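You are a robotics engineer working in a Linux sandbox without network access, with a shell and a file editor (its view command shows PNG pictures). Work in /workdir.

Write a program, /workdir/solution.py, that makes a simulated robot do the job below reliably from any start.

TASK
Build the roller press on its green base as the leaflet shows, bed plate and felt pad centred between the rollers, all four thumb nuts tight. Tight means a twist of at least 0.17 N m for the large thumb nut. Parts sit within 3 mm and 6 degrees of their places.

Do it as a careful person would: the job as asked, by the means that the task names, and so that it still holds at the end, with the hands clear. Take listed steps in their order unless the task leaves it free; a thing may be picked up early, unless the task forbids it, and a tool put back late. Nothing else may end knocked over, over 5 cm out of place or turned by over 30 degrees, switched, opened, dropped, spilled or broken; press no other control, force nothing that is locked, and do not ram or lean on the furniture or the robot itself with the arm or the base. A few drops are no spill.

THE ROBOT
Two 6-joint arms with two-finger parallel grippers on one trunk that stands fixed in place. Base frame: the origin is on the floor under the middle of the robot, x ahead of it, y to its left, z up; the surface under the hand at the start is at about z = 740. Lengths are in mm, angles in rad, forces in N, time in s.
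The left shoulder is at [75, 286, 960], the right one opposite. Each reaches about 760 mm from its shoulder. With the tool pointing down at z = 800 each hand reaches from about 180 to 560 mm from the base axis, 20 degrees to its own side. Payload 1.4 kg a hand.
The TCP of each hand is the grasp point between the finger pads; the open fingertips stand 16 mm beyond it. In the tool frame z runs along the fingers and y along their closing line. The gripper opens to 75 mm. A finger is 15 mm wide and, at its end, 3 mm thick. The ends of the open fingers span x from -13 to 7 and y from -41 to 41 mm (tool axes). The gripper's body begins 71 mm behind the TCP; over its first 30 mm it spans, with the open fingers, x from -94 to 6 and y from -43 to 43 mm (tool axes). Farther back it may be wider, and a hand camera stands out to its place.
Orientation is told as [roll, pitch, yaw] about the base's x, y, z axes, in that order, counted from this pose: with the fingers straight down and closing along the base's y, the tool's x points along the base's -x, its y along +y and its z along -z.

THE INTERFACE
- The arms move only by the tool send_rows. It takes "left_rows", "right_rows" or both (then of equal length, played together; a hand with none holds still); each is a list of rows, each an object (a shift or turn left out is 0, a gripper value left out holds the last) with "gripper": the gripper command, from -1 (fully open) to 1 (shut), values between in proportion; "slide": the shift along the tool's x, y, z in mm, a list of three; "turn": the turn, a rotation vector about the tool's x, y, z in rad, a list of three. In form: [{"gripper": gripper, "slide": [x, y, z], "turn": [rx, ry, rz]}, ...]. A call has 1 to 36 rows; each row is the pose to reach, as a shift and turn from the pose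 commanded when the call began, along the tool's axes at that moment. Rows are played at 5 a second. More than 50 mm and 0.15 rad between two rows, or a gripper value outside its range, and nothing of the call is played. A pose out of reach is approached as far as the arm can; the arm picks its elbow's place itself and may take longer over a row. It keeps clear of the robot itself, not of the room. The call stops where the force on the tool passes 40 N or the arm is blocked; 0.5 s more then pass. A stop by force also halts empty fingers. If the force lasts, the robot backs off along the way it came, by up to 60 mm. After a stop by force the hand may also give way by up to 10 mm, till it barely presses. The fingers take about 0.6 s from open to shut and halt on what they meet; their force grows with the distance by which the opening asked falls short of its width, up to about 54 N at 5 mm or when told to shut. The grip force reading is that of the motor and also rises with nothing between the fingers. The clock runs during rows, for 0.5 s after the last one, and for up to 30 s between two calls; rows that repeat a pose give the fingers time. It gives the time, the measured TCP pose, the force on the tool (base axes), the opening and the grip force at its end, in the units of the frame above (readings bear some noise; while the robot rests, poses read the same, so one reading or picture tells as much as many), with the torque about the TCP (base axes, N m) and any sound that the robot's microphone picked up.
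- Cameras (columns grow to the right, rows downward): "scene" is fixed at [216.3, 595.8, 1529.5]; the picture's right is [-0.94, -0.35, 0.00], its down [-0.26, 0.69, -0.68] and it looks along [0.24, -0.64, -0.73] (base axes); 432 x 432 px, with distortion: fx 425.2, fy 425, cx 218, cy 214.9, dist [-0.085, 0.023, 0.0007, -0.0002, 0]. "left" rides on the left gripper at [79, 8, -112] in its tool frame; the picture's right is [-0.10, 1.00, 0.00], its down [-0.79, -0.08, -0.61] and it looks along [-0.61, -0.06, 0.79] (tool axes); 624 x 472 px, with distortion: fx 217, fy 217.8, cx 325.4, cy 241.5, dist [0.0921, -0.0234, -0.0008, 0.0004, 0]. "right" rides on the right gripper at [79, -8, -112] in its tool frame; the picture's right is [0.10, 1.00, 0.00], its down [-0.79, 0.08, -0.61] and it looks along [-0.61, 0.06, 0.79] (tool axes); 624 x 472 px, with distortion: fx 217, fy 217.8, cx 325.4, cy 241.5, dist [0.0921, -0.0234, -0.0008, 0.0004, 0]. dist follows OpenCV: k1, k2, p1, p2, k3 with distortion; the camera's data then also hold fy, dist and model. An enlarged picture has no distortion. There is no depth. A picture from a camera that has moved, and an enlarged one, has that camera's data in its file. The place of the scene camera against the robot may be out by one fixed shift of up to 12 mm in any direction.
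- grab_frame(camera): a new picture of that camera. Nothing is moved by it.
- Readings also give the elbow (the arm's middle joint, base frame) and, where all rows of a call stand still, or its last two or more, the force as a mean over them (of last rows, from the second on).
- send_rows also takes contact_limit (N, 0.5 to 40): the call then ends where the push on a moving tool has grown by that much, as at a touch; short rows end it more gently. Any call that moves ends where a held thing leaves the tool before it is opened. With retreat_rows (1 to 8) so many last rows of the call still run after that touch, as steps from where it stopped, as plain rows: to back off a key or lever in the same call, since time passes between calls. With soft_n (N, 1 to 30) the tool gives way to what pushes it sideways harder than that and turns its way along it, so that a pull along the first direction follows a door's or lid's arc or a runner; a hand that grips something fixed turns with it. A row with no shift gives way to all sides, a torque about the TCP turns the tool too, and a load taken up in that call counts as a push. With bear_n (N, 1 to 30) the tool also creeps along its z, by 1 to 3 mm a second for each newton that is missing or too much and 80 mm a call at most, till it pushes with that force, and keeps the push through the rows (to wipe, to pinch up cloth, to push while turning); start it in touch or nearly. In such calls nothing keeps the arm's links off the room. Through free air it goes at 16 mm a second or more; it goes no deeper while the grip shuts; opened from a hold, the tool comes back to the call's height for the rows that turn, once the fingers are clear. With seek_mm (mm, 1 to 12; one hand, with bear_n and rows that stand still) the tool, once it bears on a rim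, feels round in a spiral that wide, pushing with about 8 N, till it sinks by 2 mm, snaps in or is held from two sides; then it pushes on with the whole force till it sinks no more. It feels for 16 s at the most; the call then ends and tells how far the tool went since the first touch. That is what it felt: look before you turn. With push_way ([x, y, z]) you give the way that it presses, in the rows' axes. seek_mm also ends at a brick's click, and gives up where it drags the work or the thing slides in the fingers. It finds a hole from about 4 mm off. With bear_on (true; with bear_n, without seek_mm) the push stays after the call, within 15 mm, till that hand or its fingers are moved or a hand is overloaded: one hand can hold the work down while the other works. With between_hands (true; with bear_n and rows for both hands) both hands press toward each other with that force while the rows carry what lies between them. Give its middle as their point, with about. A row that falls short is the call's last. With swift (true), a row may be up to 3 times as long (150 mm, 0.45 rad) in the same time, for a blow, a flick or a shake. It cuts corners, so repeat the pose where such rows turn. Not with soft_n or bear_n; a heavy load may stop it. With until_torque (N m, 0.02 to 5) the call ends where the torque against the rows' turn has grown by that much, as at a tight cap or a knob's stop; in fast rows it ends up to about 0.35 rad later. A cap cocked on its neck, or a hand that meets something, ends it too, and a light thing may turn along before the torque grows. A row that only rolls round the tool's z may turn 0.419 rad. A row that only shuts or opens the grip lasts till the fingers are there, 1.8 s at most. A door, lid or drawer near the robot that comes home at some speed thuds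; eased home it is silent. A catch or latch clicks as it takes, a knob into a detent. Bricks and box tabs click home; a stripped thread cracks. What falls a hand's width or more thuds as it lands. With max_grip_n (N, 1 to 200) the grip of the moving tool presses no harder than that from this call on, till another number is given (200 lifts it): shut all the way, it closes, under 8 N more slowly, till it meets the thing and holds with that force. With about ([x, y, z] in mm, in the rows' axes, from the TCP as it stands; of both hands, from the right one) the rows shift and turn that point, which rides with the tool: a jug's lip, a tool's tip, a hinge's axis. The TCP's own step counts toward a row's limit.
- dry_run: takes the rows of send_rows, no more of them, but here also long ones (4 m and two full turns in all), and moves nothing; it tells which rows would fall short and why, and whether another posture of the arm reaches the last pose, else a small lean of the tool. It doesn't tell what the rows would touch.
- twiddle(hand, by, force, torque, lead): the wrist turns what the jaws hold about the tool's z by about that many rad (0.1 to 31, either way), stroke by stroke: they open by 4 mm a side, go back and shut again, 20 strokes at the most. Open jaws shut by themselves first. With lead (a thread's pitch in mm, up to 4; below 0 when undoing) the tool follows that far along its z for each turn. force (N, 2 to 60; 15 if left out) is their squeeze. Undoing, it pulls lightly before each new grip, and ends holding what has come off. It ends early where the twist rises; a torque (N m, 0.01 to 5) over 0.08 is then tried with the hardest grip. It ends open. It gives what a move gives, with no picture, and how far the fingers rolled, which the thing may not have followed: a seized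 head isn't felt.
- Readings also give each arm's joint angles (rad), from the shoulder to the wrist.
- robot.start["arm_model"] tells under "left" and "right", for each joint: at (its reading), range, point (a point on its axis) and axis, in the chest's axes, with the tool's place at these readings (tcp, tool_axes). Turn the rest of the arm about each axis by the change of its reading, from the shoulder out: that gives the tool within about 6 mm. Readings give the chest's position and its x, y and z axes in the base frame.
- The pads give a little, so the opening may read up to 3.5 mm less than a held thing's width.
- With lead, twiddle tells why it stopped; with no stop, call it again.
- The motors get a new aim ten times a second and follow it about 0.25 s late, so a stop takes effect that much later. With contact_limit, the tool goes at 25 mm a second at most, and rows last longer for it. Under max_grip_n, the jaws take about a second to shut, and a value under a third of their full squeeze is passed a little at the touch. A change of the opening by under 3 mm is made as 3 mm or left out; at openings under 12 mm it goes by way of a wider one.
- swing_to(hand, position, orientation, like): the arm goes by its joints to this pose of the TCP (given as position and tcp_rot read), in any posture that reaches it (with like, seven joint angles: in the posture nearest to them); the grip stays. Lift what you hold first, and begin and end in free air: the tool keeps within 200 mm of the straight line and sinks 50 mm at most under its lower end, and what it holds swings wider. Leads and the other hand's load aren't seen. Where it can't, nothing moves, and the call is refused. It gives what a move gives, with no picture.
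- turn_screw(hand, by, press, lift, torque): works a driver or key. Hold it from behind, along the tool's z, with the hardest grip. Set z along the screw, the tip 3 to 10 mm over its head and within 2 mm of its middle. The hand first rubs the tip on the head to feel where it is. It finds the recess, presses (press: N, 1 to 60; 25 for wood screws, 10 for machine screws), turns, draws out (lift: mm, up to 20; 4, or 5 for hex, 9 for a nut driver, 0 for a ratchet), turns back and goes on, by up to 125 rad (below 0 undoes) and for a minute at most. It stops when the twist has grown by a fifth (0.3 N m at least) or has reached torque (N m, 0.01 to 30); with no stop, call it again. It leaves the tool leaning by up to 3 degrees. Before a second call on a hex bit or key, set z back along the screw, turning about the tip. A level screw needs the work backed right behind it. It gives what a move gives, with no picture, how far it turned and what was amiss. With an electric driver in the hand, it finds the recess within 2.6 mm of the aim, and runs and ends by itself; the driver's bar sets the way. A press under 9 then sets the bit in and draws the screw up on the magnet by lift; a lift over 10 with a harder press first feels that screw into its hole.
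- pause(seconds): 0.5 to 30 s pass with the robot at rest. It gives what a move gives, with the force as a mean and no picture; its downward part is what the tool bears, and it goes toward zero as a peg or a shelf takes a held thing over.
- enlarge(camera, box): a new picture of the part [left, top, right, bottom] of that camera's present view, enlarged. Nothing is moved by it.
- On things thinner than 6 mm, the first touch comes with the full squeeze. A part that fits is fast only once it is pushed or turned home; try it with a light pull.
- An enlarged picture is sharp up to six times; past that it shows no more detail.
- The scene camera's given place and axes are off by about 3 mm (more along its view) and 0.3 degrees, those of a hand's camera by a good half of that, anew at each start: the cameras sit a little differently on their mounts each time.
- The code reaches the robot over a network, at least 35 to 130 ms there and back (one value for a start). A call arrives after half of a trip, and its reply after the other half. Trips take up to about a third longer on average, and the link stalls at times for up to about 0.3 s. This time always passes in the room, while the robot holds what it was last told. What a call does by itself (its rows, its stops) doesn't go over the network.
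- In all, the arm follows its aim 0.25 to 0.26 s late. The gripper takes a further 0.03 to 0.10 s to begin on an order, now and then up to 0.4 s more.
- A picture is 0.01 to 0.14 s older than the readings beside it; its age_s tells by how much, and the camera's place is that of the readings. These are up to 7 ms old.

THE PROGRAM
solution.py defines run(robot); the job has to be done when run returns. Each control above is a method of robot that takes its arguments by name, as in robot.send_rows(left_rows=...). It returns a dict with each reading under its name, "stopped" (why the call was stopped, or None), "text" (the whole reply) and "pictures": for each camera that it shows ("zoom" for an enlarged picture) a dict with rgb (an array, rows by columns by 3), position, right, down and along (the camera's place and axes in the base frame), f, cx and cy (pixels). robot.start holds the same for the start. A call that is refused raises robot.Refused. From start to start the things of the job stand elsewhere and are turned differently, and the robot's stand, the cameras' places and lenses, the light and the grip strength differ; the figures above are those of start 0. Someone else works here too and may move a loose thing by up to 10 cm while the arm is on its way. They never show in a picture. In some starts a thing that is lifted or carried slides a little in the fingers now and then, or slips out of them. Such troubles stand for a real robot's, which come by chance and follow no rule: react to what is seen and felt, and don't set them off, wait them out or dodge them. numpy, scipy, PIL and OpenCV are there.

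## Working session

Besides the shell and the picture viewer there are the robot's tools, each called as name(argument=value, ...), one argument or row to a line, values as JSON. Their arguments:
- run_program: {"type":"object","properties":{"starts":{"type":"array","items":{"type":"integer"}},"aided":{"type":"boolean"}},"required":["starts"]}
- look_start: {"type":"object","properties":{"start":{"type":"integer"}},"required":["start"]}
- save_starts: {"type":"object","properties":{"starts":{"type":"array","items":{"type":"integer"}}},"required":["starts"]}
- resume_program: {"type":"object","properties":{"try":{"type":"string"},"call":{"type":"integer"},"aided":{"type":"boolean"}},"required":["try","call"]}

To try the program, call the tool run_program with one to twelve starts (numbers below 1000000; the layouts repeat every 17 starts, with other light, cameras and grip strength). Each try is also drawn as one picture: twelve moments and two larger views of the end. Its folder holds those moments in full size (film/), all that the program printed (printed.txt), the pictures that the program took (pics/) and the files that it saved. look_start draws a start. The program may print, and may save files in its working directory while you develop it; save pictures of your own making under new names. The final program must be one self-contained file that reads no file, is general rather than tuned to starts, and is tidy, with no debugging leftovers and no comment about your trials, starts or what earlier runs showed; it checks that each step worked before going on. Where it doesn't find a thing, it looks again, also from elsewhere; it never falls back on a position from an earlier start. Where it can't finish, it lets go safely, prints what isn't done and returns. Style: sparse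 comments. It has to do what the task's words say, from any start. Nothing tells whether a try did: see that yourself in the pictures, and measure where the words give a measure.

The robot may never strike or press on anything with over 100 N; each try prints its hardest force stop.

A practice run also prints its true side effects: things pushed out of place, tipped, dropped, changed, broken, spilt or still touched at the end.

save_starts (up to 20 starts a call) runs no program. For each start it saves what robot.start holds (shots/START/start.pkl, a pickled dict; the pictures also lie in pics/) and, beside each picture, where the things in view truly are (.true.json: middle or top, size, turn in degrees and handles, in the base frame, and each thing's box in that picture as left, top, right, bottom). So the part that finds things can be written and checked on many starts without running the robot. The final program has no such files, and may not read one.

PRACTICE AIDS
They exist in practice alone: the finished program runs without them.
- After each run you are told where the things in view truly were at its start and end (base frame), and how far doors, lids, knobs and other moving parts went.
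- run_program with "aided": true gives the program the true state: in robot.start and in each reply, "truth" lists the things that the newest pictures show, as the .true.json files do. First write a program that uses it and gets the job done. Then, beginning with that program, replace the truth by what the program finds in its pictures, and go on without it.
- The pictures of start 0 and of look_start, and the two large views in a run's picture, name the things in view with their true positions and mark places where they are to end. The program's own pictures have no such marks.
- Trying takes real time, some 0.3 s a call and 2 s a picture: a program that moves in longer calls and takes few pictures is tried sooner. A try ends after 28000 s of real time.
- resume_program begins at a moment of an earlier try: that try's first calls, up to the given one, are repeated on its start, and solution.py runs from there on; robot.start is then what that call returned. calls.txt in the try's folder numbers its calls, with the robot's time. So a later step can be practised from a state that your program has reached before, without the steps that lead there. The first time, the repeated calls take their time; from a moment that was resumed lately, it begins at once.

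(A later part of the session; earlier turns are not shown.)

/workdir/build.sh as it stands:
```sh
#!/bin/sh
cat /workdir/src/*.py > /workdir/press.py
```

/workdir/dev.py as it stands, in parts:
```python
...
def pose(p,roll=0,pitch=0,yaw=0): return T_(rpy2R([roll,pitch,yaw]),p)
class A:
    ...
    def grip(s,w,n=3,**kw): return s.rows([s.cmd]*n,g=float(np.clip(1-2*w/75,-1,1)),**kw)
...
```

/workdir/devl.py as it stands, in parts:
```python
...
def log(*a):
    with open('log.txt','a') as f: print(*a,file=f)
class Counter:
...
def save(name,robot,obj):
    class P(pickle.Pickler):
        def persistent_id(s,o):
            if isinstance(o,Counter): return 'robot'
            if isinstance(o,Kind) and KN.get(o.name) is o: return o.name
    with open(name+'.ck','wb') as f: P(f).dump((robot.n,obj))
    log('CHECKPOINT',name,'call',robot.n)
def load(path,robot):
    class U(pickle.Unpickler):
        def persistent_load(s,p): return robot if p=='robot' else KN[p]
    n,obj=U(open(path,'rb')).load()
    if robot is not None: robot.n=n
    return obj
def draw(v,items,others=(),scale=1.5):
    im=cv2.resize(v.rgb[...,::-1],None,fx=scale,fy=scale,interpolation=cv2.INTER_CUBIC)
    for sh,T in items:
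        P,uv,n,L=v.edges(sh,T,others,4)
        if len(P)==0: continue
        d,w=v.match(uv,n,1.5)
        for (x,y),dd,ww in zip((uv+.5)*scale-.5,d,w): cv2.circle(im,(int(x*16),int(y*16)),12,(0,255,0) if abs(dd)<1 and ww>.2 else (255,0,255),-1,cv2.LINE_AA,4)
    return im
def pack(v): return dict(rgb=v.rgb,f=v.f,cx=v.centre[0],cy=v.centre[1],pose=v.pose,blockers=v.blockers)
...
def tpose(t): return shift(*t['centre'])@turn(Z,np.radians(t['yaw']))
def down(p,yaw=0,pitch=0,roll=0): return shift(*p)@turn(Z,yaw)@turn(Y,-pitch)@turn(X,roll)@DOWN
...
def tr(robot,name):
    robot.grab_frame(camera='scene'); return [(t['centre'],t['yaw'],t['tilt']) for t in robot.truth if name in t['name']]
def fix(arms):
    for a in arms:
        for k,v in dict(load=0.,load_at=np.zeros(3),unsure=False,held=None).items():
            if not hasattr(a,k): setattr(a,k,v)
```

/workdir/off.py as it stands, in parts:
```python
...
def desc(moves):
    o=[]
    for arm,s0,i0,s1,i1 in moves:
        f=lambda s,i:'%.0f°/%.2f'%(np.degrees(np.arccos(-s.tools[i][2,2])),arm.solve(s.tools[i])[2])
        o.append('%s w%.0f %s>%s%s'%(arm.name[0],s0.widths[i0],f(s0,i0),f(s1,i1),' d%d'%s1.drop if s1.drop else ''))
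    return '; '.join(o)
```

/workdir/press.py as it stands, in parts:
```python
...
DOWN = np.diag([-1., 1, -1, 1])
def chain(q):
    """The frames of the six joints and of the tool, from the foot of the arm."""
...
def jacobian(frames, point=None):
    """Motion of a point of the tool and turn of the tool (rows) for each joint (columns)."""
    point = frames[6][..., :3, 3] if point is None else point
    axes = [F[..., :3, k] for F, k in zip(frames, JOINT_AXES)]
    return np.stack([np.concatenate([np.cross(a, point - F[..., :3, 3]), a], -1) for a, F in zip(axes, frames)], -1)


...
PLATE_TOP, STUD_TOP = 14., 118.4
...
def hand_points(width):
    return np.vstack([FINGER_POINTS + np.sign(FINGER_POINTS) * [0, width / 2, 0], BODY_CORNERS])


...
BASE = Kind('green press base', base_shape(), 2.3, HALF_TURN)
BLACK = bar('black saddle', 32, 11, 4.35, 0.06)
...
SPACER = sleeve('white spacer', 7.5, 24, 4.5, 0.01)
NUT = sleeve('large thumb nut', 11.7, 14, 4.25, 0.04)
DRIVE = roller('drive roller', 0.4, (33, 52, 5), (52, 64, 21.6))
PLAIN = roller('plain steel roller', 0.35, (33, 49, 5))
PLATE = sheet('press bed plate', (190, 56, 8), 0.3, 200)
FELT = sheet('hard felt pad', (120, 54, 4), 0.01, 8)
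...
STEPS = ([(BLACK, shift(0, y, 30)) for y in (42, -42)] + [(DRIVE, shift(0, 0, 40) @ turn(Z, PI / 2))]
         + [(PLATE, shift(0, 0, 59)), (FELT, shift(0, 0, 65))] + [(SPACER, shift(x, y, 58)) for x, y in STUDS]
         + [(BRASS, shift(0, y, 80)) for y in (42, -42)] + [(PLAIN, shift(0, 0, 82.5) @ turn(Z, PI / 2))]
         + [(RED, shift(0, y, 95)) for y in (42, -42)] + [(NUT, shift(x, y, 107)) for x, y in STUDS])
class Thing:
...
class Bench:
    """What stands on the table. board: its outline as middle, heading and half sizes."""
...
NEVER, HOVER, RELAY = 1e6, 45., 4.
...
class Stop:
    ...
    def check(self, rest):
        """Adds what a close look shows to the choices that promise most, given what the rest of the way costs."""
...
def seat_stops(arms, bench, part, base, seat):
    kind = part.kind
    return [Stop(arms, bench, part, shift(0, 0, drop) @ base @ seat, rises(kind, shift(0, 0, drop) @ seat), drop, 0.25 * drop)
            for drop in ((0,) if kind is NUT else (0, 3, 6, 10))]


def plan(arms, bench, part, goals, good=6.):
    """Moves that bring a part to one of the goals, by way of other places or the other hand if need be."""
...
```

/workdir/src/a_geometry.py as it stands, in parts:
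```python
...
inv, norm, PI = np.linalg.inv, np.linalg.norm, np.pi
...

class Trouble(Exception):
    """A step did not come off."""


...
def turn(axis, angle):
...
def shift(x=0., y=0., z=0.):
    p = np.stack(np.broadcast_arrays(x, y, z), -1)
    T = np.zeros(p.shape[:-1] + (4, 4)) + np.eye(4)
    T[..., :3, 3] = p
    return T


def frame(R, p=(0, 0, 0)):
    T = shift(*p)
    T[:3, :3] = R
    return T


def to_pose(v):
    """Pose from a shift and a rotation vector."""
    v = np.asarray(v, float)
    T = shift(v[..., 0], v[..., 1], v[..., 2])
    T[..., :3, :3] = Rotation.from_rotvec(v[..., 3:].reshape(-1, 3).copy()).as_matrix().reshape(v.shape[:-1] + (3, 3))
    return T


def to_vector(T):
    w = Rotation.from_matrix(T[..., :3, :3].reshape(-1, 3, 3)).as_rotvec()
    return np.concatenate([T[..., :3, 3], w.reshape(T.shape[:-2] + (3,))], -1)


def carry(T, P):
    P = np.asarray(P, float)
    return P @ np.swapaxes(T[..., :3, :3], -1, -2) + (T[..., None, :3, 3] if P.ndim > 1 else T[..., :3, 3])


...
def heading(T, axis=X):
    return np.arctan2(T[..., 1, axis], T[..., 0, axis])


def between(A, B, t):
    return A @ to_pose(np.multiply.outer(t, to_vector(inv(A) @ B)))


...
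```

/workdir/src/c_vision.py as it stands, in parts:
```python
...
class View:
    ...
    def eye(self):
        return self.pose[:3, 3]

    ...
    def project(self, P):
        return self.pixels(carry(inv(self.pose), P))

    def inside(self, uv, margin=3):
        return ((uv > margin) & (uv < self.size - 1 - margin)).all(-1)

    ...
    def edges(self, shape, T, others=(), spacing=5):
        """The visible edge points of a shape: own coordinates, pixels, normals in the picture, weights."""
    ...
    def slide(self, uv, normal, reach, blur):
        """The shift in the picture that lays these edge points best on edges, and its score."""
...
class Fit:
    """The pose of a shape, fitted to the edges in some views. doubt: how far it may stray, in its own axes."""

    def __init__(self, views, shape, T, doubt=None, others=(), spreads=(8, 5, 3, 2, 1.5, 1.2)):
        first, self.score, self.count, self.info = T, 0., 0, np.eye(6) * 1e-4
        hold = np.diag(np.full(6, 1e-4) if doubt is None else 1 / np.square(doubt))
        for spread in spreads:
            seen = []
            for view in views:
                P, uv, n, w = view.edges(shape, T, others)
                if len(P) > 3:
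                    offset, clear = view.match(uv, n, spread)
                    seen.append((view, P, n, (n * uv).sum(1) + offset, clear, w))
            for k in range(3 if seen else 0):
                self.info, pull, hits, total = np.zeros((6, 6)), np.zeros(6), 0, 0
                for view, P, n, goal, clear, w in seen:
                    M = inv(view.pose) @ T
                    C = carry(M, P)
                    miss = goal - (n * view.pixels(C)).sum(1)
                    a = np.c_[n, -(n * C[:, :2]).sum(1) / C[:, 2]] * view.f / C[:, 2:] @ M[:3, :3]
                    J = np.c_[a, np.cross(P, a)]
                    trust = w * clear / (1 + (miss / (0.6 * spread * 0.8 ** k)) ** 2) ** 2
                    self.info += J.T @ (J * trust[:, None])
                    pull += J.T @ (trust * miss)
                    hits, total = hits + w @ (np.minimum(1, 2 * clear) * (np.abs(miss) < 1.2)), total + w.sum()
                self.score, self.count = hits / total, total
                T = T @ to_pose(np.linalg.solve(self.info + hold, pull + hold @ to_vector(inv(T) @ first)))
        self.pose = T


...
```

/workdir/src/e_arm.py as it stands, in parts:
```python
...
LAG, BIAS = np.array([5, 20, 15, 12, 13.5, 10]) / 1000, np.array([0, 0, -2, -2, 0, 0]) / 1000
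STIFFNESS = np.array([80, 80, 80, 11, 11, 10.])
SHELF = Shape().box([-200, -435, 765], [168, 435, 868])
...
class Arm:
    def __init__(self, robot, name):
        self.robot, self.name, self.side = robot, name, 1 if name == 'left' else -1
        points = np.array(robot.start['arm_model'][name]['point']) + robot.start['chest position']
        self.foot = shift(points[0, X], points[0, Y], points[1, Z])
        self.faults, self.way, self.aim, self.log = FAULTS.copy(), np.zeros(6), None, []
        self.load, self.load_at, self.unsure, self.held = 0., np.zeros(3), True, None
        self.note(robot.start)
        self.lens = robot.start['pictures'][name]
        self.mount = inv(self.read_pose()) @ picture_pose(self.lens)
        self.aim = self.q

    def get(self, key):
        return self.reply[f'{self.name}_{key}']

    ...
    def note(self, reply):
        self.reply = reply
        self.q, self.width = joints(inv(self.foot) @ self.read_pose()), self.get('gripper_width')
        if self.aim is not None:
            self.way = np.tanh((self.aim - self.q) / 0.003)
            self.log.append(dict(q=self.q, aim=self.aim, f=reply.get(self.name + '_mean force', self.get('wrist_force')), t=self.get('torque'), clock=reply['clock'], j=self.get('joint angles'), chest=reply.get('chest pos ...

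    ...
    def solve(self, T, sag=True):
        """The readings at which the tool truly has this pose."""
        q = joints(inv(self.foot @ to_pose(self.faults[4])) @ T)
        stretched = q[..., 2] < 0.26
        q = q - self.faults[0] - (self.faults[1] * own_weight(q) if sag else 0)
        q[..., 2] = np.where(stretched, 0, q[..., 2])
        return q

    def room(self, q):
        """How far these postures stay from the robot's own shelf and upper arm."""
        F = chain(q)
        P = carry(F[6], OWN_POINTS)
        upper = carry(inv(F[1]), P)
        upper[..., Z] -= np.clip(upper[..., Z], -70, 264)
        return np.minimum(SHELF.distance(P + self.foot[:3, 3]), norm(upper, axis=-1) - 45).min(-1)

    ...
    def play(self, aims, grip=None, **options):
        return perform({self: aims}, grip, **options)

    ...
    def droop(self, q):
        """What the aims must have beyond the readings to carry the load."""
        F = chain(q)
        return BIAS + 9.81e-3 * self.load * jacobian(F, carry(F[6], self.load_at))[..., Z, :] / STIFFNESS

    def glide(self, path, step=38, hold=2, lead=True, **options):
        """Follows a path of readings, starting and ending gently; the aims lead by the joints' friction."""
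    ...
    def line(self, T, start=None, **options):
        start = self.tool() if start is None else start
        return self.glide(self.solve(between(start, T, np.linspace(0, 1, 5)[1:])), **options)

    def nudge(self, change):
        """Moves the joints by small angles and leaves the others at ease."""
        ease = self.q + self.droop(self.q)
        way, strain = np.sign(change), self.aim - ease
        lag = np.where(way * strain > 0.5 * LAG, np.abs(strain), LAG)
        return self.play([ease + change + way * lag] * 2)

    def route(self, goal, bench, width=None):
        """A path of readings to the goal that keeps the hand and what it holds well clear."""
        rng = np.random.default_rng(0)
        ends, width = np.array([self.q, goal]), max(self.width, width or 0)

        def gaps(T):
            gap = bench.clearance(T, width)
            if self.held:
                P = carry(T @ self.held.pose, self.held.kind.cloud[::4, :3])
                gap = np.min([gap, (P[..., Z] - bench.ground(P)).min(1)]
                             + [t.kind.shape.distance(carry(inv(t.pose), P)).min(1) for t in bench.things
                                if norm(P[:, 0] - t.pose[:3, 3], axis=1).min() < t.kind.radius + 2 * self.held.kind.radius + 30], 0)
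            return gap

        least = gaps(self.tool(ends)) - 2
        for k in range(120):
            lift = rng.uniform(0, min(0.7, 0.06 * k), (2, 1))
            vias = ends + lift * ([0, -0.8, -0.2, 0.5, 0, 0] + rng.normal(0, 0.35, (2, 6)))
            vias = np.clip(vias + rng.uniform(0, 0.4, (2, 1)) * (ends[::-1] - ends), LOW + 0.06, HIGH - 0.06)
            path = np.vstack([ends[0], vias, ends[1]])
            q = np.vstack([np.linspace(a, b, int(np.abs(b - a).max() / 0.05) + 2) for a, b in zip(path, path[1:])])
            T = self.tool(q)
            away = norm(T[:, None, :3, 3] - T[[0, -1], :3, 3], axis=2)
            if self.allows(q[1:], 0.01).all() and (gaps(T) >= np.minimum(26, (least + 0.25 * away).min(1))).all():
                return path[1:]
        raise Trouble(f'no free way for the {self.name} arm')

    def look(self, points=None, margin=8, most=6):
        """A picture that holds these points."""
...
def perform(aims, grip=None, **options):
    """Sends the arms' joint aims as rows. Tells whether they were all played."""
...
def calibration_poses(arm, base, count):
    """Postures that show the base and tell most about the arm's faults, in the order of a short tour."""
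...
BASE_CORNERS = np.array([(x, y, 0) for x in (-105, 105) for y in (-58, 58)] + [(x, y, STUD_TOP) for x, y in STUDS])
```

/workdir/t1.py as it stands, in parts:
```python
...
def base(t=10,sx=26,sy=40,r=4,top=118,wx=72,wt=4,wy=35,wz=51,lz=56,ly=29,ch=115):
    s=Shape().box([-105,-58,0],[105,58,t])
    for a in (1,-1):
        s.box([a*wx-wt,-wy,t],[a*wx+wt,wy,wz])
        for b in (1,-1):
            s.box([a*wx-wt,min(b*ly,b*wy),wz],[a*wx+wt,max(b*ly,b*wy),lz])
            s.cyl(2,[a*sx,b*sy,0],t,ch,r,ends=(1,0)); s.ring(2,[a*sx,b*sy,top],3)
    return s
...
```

```bash
cd /workdir; python - <<'E'
s=open('src/c_vision.py').read()
s=s.replace('''others=(), spreads=(8, 5, 3, 2, 1.5, 1.2)):
        first, self.score, self.count, self.info = T, 0., 0, np.eye(6) * 1e-4''','''others=(), spreads=(8, 5, 3, 2, 1.5, 1.2), guess=None):
        first, self.score, self.count, self.info = T if guess is None else guess, 0., 0, np.eye(6) * 1e-4''')
s+='''def search(view, shape, poses, reach, others=(), keep=3):
    """The best of these poses, each shifted level by up to reach (mm) to where it fits the picture."""
    found = []
    for T in poses:
        P, uv, n, _ = view.edges(shape, T, others, 7)
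        if len(P) >= 8:
            middle = carry(T, P.mean(0))
            pixels = reach * view.f / norm(middle - view.eye)
            score, d = view.slide(uv, n, int(pixels), int(np.clip(pixels / 12, 2, 5)))
            ray = view.pose[:3, :3] @ np.r_[view.project(middle) + d - view.centre, view.f]
            found.append((score, shift(*(view.eye + ray * (middle - view.eye)[Z] / ray[Z] - middle)) @ T))
    return [U for _, U in sorted(found, key=lambda f: -f[0])[:keep]]


'''
open('src/c_vision.py','w').write(s)
s=open('src/e_arm.py').read()
s=s.replace('''jacobian(F, carry(F[6], self.load_at))[..., Z, :] / STIFFNESS''','''jacobian(F, carry(F[6], at))[..., Z, :] / STIFFNESS''').replace('''        F = chain(q)
        return BIAS''','''        F, at = chain(q), self.held.pose[:3, 3] if self.held else np.zeros(3)
        return BIAS''').replace("self.load, self.load_at, self.unsure, self.held = 0., np.zeros(3), True, None","self.load, self.unsure, self.held = 0., True, None")
a=s.index('    def nudge('); b=s.index('    def route(')
s=s[:a]+'''    def ease(self):
        """Aims at which no joint is about to move."""
        return self.q + self.droop(self.q)

    def nudge(self, change):
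        """Moves some joints by small angles and leaves the others at ease."""
        way, strain = np.sign(change), self.aim - self.ease()
        lag = np.where(way * strain > 0.5 * LAG, np.abs(strain), LAG)
        return self.play([self.ease() + change + way * lag] * 2)

    def align(self, goal, point, slop, tries=6):
        """Brings the tool to a pose in small steps. slop: what may remain, at a point of the tool, in the room's axes."""
        subsets = np.array(list(itertools.product((0, 1), repeat=6)))
        for k in range(tries + 1):
            T = self.tool()
            miss = np.r_[carry(goal, point) - carry(T, point), to_vector(goal @ inv(T))[3:]] / slop
            note('  align', (miss * slop * [1, 1, 1, 1000, 1000, 1000]).round(1), '%.1f' % norm(miss), ((self.aim - self.ease()) * 1000).round())
            if norm(miss) < 1.4 or k == tries:
                return norm(miss)
            J = jacobian(chain(self.q + self.faults[0]), carry(inv(self.foot) @ T, point)) / np.array(slop)[:, None]
            A = J * subsets[:, None]
            steps = (np.linalg.pinv(A, 1e-6) @ miss) * subsets
            steps = np.where(np.abs(steps) < 0.0015, 0, steps)
            left = ((miss - steps @ J.T) ** 2).sum(1) + (steps != 0) @ ((J * STICKING) ** 2).sum(0)
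            left[~steps.any(1)] = NEVER
            note('     step', (steps[left.argmin()] * 1000).round(1))
            self.nudge(steps[left.argmin()])

'''+s[b:]
s=s.replace("STIFFNESS =","STICKING = np.array([3, 3, 3, 2, 2, 2]) / 1000\nSTIFFNESS =",1)
open('src/e_arm.py','w').write(s)
s=open('src/a_geometry.py').read()
s=s.replace('''class Trouble''','''def note(*words):
    with open('log.txt', 'a') as f:
        print(*words, file=f)


class Trouble''')
open('src/a_geometry.py','w').write(s)
E
cat > src/h_builder.py <<'E'
# ---------------------------------------------------------------- the work

def raised(T, height):
    return shift(0, 0, height) @ T


class Builder:
    def __init__(self, robot, arms, bench, base):
        self.robot, self.arms, self.bench, self.base = robot, arms, bench, base

    def blockers(self, view, *but):
        return [(t.kind.shape, t.pose, 0.5) for t in self.bench.things
                if t not in but and view.inside(view.project(t.pose[:3, 3]), -t.kind.radius * view.f / 130)]

    def go(self, arm, T, grip=None):
        for other in self.arms:
            if other is not arm:
                self.park(other)
        if not arm.glide(arm.route(arm.solve(T), self.bench, grip), grip=grip):
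            raise Trouble(f'the {arm.name} arm was stopped on its way')

    def park(self, arm):
        q = arm.solve(shift(270, 440 * arm.side, 1010) @ turn(Z, 0.5 * arm.side) @ turn(Y, -0.3) @ DOWN)
        if np.abs(arm.q - q).max() > 0.15:
            arm.glide(arm.route(q, self.bench), hold=0)

    def refit(self, arm, thing, reach=9.):
        """Fits a thing that lies about where it was last seen."""
        kind = thing.kind
        view = arm.look(carry(thing.pose, kind.corners * (1 + reach / kind.half)), most=4)
        others = self.blockers(view, thing)
        turns = [0] if kind in (SPACER, NUT) and abs(thing.pose[Z, Z]) > 0.9 else (0, 0.07, -0.07)
        starts = search(view, kind.shape, [shift(*thing.pose[:3, 3]) @ turn(Z, a) @ frame(thing.pose[:3, :3]) for a in turns],
                        reach, others, 2)
        up = np.abs(thing.pose[Z, :3])
        doubt = np.r_[20 - 19 * up, 0.015 + 0.2 * up]
        fit = max((Fit([view], kind.shape, T, doubt, others, guess=thing.pose) for T in starts + [thing.pose]),
                  key=lambda f: f.score)
        show(view, kind, fit, others, 'refit')
        note(' refit', kind.name, '%.2f' % fit.score, to_vector(inv(thing.pose) @ fit.pose))
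        return fit

    def inspect(self, arm):
        """Fits the held part where it sits in the fingers."""
        kind, T = arm.held.kind, arm.tool() @ arm.held.pose
        view = arm.look(carry(T, kind.corners * (1 + 5 / kind.half)), most=4)
        T, across = arm.tool() @ arm.held.pose, np.abs(arm.held.pose[Y, :3])
        doubt = np.r_[2.5 - 1.5 * across, 0.012 + 0.06 * across]
        starts = search(view, kind.shape, [T], 5, keep=1) + [T]
        fit = max((Fit([view], kind.shape, U, doubt, guess=T) for U in starts), key=lambda f: f.score)
        show(view, kind, fit, (), 'held')
        note(' held', kind.name, '%.2f' % fit.score, to_vector(inv(T) @ fit.pose), arm.width)
        if fit.score > 0.45:
            arm.held.pose = inv(arm.tool()) @ fit.pose
        return fit.score

    def pick(self, arm, part, stop, choice):
        kind, opening, width = part.kind, stop.openings[choice], stop.widths[choice]
        grasp = kind.grasps[stop.grasps[choice]]
        part.pose = part.pose @ kind.twins[stop.twins[choice]]
        self.go(arm, raised(part.pose @ grasp, HOVER), opening)
        fit = self.refit(arm, part)
        if fit.score < 0.5:
            raise Trouble(f'the {kind.name} is not where it was')
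        part.pose = fit.pose
        T = part.pose @ grasp
        above = kind.half @ np.abs(part.pose[Z, :3]) + part.pose[Z, 3] - carry(T, hand_points(opening))[:, Z].min() + 4
        arm.glide(arm.solve(raised(T, np.array([HOVER - 10, above]))), step=20)
        tip = np.array([0, 0, 12.])
        arm.align(raised(T, above), tip, np.r_[np.full(2, np.clip((opening - width) / 8, 0.5, 1.5)), 3, .03, .03, .02])
        arm.line(T, step=12)
        arm.align(T, tip, [2, 2, 1.2, .04, .04, .04], 2)
        arm.play([arm.ease()], 0, max_grip_n=kind.squeeze)
        note(' gripped', arm.width, arm.get('gripper_force'), to_vector(inv(T) @ arm.tool()))
        if abs(arm.width - width + 0.5) > 3.5:
            arm.play([arm.ease()] * 3, opening)
            arm.line(raised(T, HOVER))
            raise Trouble(f'the fingers missed the {kind.name}')
        held = inv(grasp)
        held[[X, Z], 3] = (inv(arm.tool()) @ part.pose)[[X, Z], 3]
        arm.held, arm.load = Thing(kind, held), kind.mass
        self.bench.things.remove(part)
        arm.line(raised(arm.tool(), HOVER), step=20)
        note(' lifted', ((arm.aim - arm.ease()) * 1000).round(), arm.get('mean force'))
        self.inspect(arm)

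    def release(self, arm, part, opening, height):
        part.pose, arm.held, arm.load = arm.tool() @ arm.held.pose, None, 0.
        self.bench.things.append(part)
        T = arm.tool()
        arm.play([arm.ease()] * 3, opening)
        arm.line(raised(T, height), start=T, step=20)

    def put(self, arm, part, stop, choice):
        """Sets the held part down on the board."""
        T = stop.pose @ part.kind.twins[stop.twins[choice]] @ inv(arm.held.pose)
        self.go(arm, raised(T, HOVER))
        arm.line(T, step=12)
        arm.align(T, arm.held.pose[:3, 3], [5, 5, 1, .04, .04, .2], 2)
        self.release(arm, part, stop.openings[choice], HOVER)

    def sight_base(self, arm):
        """Where the base is, as this hand sees it from here."""
        B = self.base.pose
        view = arm.look(carry(B, BASE_CORNERS))
        others = self.blockers(view, self.base) + [(arm.held.kind.shape, arm.tool() @ arm.held.pose, 1.)] * bool(arm.held)
        fit = max((Fit([view], BASE.shape, T, [2, 2, 1.5, .005, .005, .008], others, guess=B)
                   for T in search(view, BASE.shape, [B], 7, others, 1) + [B]), key=lambda f: f.score)
        show(view, BASE, fit, others, 'base')
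        note(' base', '%.2f' % fit.score, to_vector(inv(B) @ fit.pose))
        return fit.pose if fit.score > 0.5 else B

    def mount(self, arm, part, stop, choice):
        kind = part.kind
        seat = inv(self.base.pose) @ raised(stop.pose, -stop.drop) @ kind.twins[stop.twins[choice]]
        entry = {DRIVE: 20, PLAIN: 21, PLATE: 6, FELT: 3}.get(kind, STUD_TOP + kind.half[Z] - seat[Z, 3])
        top = STUD_TOP + kind.half[Z] - seat[Z, 3]
        bottom = np.r_[0, 0, -kind.half[Z]] @ seat[:3, :3]

        def tool(height):
            return raised(B @ seat, height) @ inv(arm.held.pose)

        B = self.base.pose
        self.go(arm, tool(top + 22))
        arm.line(tool(top + 4), step=12)
        self.inspect(arm)
        B = self.sight_base(arm)
        point = carry(arm.held.pose, bottom)
        slop = [.4, .4, 1.5, .015, .015, 0.5 if kind in (SPACER, NUT) else .01]
        if entry < top:
            arm.align(tool(top + 4), point, np.multiply(slop, 2), 2)
            arm.line(tool(max(entry, stop.drop) + 3), step=12)
        arm.align(tool(max(entry, stop.drop) + 3), point, slop)

        def height():
            return (inv(B) @ arm.tool() @ arm.held.pose)[Z, 3] - seat[Z, 3]

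        check(self, arm, part, 'aligned')
        if entry > stop.drop + 6:
            arm.nudge(np.array([0, (height() - entry + 5) / 450, 0, 0, 0, 0]))
            note(' entered', height() - entry, to_vector(inv(B @ seat) @ arm.tool() @ arm.held.pose))
        if kind is NUT:
            return
        arm.glide(arm.solve(tool(np.linspace(height(), stop.drop, 5)[1:])), step=12)
        note(' seated', height(), to_vector(inv(B @ seat) @ arm.tool() @ arm.held.pose), ((arm.aim - arm.ease()) * 1000).round())
        self.release(arm, part, stop.openings[choice], top + 15)
        part.pose = self.base.pose @ seat
        check(self, arm, part, 'released')
E
sed -i 's/^def note(\*words):/def show(*a): pass\n\n\ndef check(*a): pass\n\n\ndef note(*words):/' src/a_geometry.py; ./build.sh; cat >> devl.py <<'E'
_n=[0]
def _show(view,kind,fit,others,tag):
    os.makedirs('dbg',exist_ok=True); _n[0]+=1; im=draw(view,[(kind.shape,fit.pose)],others,1)
    cv2.putText(im,'%d %s %s %.2f'%(_n[0],tag,kind.name,fit.score),(3,16),0,.6,(0,255,255),1); cv2.imwrite('dbg/%03d.jpg'%_n[0],im)
    pickle.dump((pack(view),kind.name,fit.pose,others,tag),open('dbg/%03d.pkl'%_n[0],'wb'))
def _check(b,arm,part,tag):
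    r=b.robot; r.grab_frame(camera=arm.name)
    if not r.truth: return
    B=[t for t in r.truth if 'base' in t['name']]
    if not B: return
    B=tpose(B[0])@shift(0,0,-59)
    for t in r.truth:
        p=carry(inv(B),t['centre'])
        if t['name']==part.kind.name and abs(p[0])<100 and abs(p[1])<70: log('  TRUTH',tag,p.round(1),t['yaw']-round(np.degrees(heading(B))),t['tilt'])
press.show=_show; press.check=_check
def desc(moves):
    o=[]
    for arm,s0,i0,s1,i1 in moves:
        f=lambda s,i:'%.0f°/%.2f'%(np.degrees(np.arccos(-s.tools[i][2,2])),arm.solve(s.tools[i])[2])
        o.append('%s w%.0f %s>%s%s'%(arm.name[0],s0.widths[i0],f(s0,i0),f(s1,i1),' d%d'%s1.drop if s1.drop else ''))
    return '; '.join(o)
def steps(robot,b,first,last):
    for k in range(first,last):
        kind,seat=STEPS[k]; log('STEP',k,kind.name,robot.last['clock']); 
        loose=[t for t in b.bench.things if t.kind is kind and norm(carry(inv(b.base.pose),t.pose[:3,3])[:2]/[100,60])>1]
        c,m,part=min((plan(b.arms,b.bench,p,seat_stops(b.arms,b.bench,p,b.base.pose,seat))+(p,) for p in loose[:2]),key=lambda x:x[0]); log('%.1f'%c,desc(m))
        for arm,s0,i0,s1,i1 in m:
            b.pick(arm,part,s0,i0)
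            (b.put if s1.drop is None else b.mount)(arm,part,s1,i1)
        save('s%d'%(k+1),robot,b)
E
cat > solution.py <<'E'
import sys; sys.path.insert(0,'/workdir')
from devl import *
def run(robot):
    robot=Counter(robot)
    arms,B,M,things,T=load('/workdir/runs/018_start8/grip.ck',robot); L,R=arms; fix(arms)
    for t in things:
        if 'roller' in t.kind.name: t.pose=t.pose@turn(Z,PI/2)
    things=[t for t in things if t.kind is not NUT]+[Thing(NUT,M@shift(x,y,756)) for x,y in ((305,127),(292,76),(305,11),(305,-47))]
    for t in things:
        if t.kind is BLACK and t.pose[0,3]<300: t.pose=t.pose@turn(Y,-.19)
    bench=Bench(things,M@shift(410,50,749),np.array([167,425.])); base=[t for t in things if t.kind is BASE][0]
    U=B@shift(72,0,57)@turn(Z,PI/2)@down([0,0,0],0,.35)
    R.glide(R.route(R.solve(shift(0,0,80)@U),bench),grip=30); R.line(U,step=20); R.play([R.aim]*5,grip=0)
    G={L:inv(B)@L.tool(),R:inv(B)@R.tool()}
    for a in arms: a.load=.9
    def go(P,n):
        now=np.mean([to_vector(inv(B)@a.tool()@inv(G[a])) for a in arms],0)
        path=between(B@to_pose(now),P,np.linspace(0,1,n+1)[1:]); aims={}
        for a in arms:
            q=a.solve(path@G[a]); aims[a]=list(q+a.droop(q)+LAG*np.sign(q[-1]-a.q)); aims[a]+=[aims[a][-1]]*2
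        perform(aims)
    go(B,3); go(shift(0,0,5)@B,3); go(shift(-72,-10,5)@B,20)
    for a in arms: a.load=0
    base.pose=L.tool()@inv(G[L]); base.pose=shift(*base.pose[:2,3],749)@turn(Z,heading(base.pose)); go(base.pose,3)
    perform({a:[a.ease()]*5 for a in arms},30)
    for a in arms: a.line(shift(0,0,70)@a.tool())
    b=Builder(robot,arms,bench,base); b.go(L,L.tool(calibration_poses(L,base.pose,1)[0]),75); base.pose=b.refit(L,base,15).pose; log(base.pose,tr(robot,'base'))
    save('s0',robot,b)
    steps(robot,b,0,3)
E
```

```text
(no output)
```

resume_program(
  try="018_start8",
  call=59,
  aided=true,
)

```text
start 8: the program crashed; ended at 140 s after 14 calls; force stops 0; side effects: none; picture: runs/021_start8/film.png
truly, at the start (base frame, mm): green press base middle [455.0, 40.0, 808.0], turned -90.0 degrees; black saddle middle [230.0, 185.0, 761.0], turned 47.0 degrees; brass saddle middle [269.0, 322.0, 759.0], turned 58.0 degrees; red bar middle [295.0, -140.0, 754.0], turned -90.0 degrees; black saddle middle [434.0, 428.0, 765.0], turned 69.0 degrees; brass saddle middle [347.0, 330.0, 759.0], turned -90.0 degrees; red bar middle [585.0, -124.0, 745.0], turned 90.0 degrees; drive roller middle [470.0, 226.0, 773.0], turned -90.0 degrees; press bed plate middle [520.0, -225.0, 761.0], turned -90.0 degrees; hard felt pad middle [428.0, -200.0, 759.0], turned -90.0 degrees; plain steel roller middle [470.0, 319.0, 773.0], turned -90.0 degrees; white spacer middle [431.0, -328.0, 761.0], turned -172.0 degrees; white spacer middle [397.0, -341.0, 761.0], turned -10.0 degrees; white spacer middle [376.0, -258.0, 761.0], turned -87.0 degrees; white spacer middle [345.0, -239.0, 761.0], turned -45.0 degrees; large thumb nut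 middle [305.0, 127.0, 756.0], turned -90.0 degrees
truly, at the end (base frame, mm): green press base middle [391.0, 29.0, 808.0], turned -89.0 degrees; black saddle middle [229.0, 185.0, 761.0], turned 47.0 degrees; brass saddle middle [268.0, 322.0, 759.0], turned 58.0 degrees; red bar middle [294.0, -140.0, 754.0], turned -90.0 degrees; black saddle middle [434.0, 428.0, 765.0], turned 68.0 degrees; brass saddle middle [346.0, 330.0, 759.0], turned -90.0 degrees; red bar middle [585.0, -124.0, 745.0], turned 90.0 degrees; drive roller middle [469.0, 226.0, 773.0], turned -90.0 degrees; press bed plate middle [519.0, -225.0, 761.0], turned -90.0 degrees; hard felt pad middle [427.0, -200.0, 759.0], turned -90.0 degrees; plain steel roller middle [469.0, 319.0, 773.0], turned -90.0 degrees; white spacer middle [430.0, -328.0, 761.0], turned -172.0 degrees; white spacer middle [396.0, -341.0, 761.0], turned -10.0 degrees; white spacer middle [375.0, -258.0, 761.0], turned -87.0 degrees; white spacer middle [344.0, -239.0, 761.0], turned -45.0 degrees; large thumb nut middle [304.0, 127.0, 756.0], turned -90.0 degrees
Traceback (most recent call last):
  File "solution.py", line 29, in run
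    steps(robot,b,0,3)
    ~~~~~^^^^^^^^^^^^^
  File "/workdir/devl.py", line 108, in steps
    kind,seat=STEPS[k]; log('STEP',k,kind.name,robot.last['clock']);
                                               ~~~~~~~~~~^^^^^^^^^
KeyError: 'clock'
```

```bash
cd /workdir; cat > lg <<'E'
#!/bin/sh
cat $(ls -d /workdir/runs/* | tail -1)/log.txt | sed 's/array//g; s/  */ /g; s/\[ /[/g; s/ \]/]/g'
E
chmod +x lg; ./lg
```

```text
 refit green press base 0.81 [0.592 -0.814 0.168 -0.001 -0.003 0.01]
[[-0.02 1. 0.001 400.326]
 [-1. -0.02 0.003 13.129]
 [0.003 -0.001 1. 749.168]
 [0. 0. 0. 1.]] [([391.0, 29.0, 808.0], -89.0, 0)]
CHECKPOINT s0 call 73
```

```bash
cd /workdir; ls; wc -l src/*.py devl.py off.py; cat build.sh lg; cat solution.py
```

```text
__pycache__
build.sh
c1.py
c2.py
c3.py
c4.py
c5.py
c6.py
dev.py
devl.py
g1.py
g2.py
kin.py
kin2.py
lg
mont.py
off.py
pics
plot.py
press.py
r1.py
runs
s1.py
s2.py
s3.py
s4.py
shapefit.py
shots
solution.py
src
start0
t1.py
t2.py
t3.py
t4.py
tmp
vis.py
  193 src/a_geometry.py
   55 src/b_kinematics.py
  157 src/c_vision.py
  217 src/d_models.py
  276 src/e_arm.py
  147 src/f_planner.py
  148 src/h_builder.py
  114 devl.py
   24 off.py
 1331 total
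#!/bin/sh
cat /workdir/src/*.py > /workdir/press.py
#!/bin/sh
cat $(ls -d /workdir/runs/* | tail -1)/log.txt | sed 's/array//g; s/  */ /g; s/\[ /[/g; s/ \]/]/g'
import sys; sys.path.insert(0,'/workdir')
from devl import *
def run(robot):
    robot=Counter(robot)
    arms,B,M,things,T=load('/workdir/runs/018_start8/grip.ck',robot); L,R=arms; fix(arms)
    for t in things:
        if 'roller' in t.kind.name: t.pose=t.pose@turn(Z,PI/2)
    things=[t for t in things if t.kind is not NUT]+[Thing(NUT,M@shift(x,y,756)) for x,y in ((305,127),(292,76),(305,11),(305,-47))]
    for t in things:
        if t.kind is BLACK and t.pose[0,3]<300: t.pose=t.pose@turn(Y,-.19)
    bench=Bench(things,M@shift(410,50,749),np.array([167,425.])); base=[t for t in things if t.kind is BASE][0]
    U=B@shift(72,0,57)@turn(Z,PI/2)@down([0,0,0],0,.35)
    R.glide(R.route(R.solve(shift(0,0,80)@U),bench),grip=30); R.line(U,step=20); R.play([R.aim]*5,grip=0)
    G={L:inv(B)@L.tool(),R:inv(B)@R.tool()}
    for a in arms: a.load=.9
    def go(P,n):
        now=np.mean([to_vector(inv(B)@a.tool()@inv(G[a])) for a in arms],0)
        path=between(B@to_pose(now),P,np.linspace(0,1,n+1)[1:]); aims={}
        for a in arms:
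            q=a.solve(path@G[a]); aims[a]=list(q+a.droop(q)+LAG*np.sign(q[-1]-a.q)); aims[a]+=[aims[a][-1]]*2
        perform(aims)
    go(B,3); go(shift(0,0,5)@B,3); go(shift(-72,-10,5)@B,20)
    for a in arms: a.load=0
    base.pose=L.tool()@inv(G[L]); base.pose=shift(*base.pose[:2,3],749)@turn(Z,heading(base.pose)); go(base.pose,3)
    perform({a:[a.ease()]*5 for a in arms},30)
    for a in arms: a.line(shift(0,0,70)@a.tool())
    b=Builder(robot,arms,bench,base); b.go(L,L.tool(calibration_poses(L,base.pose,1)[0]),75); base.pose=b.refit(L,base,15).pose; log(base.pose,tr(robot,'base'))
    save('s0',robot,b)
    steps(robot,b,0,3)
```

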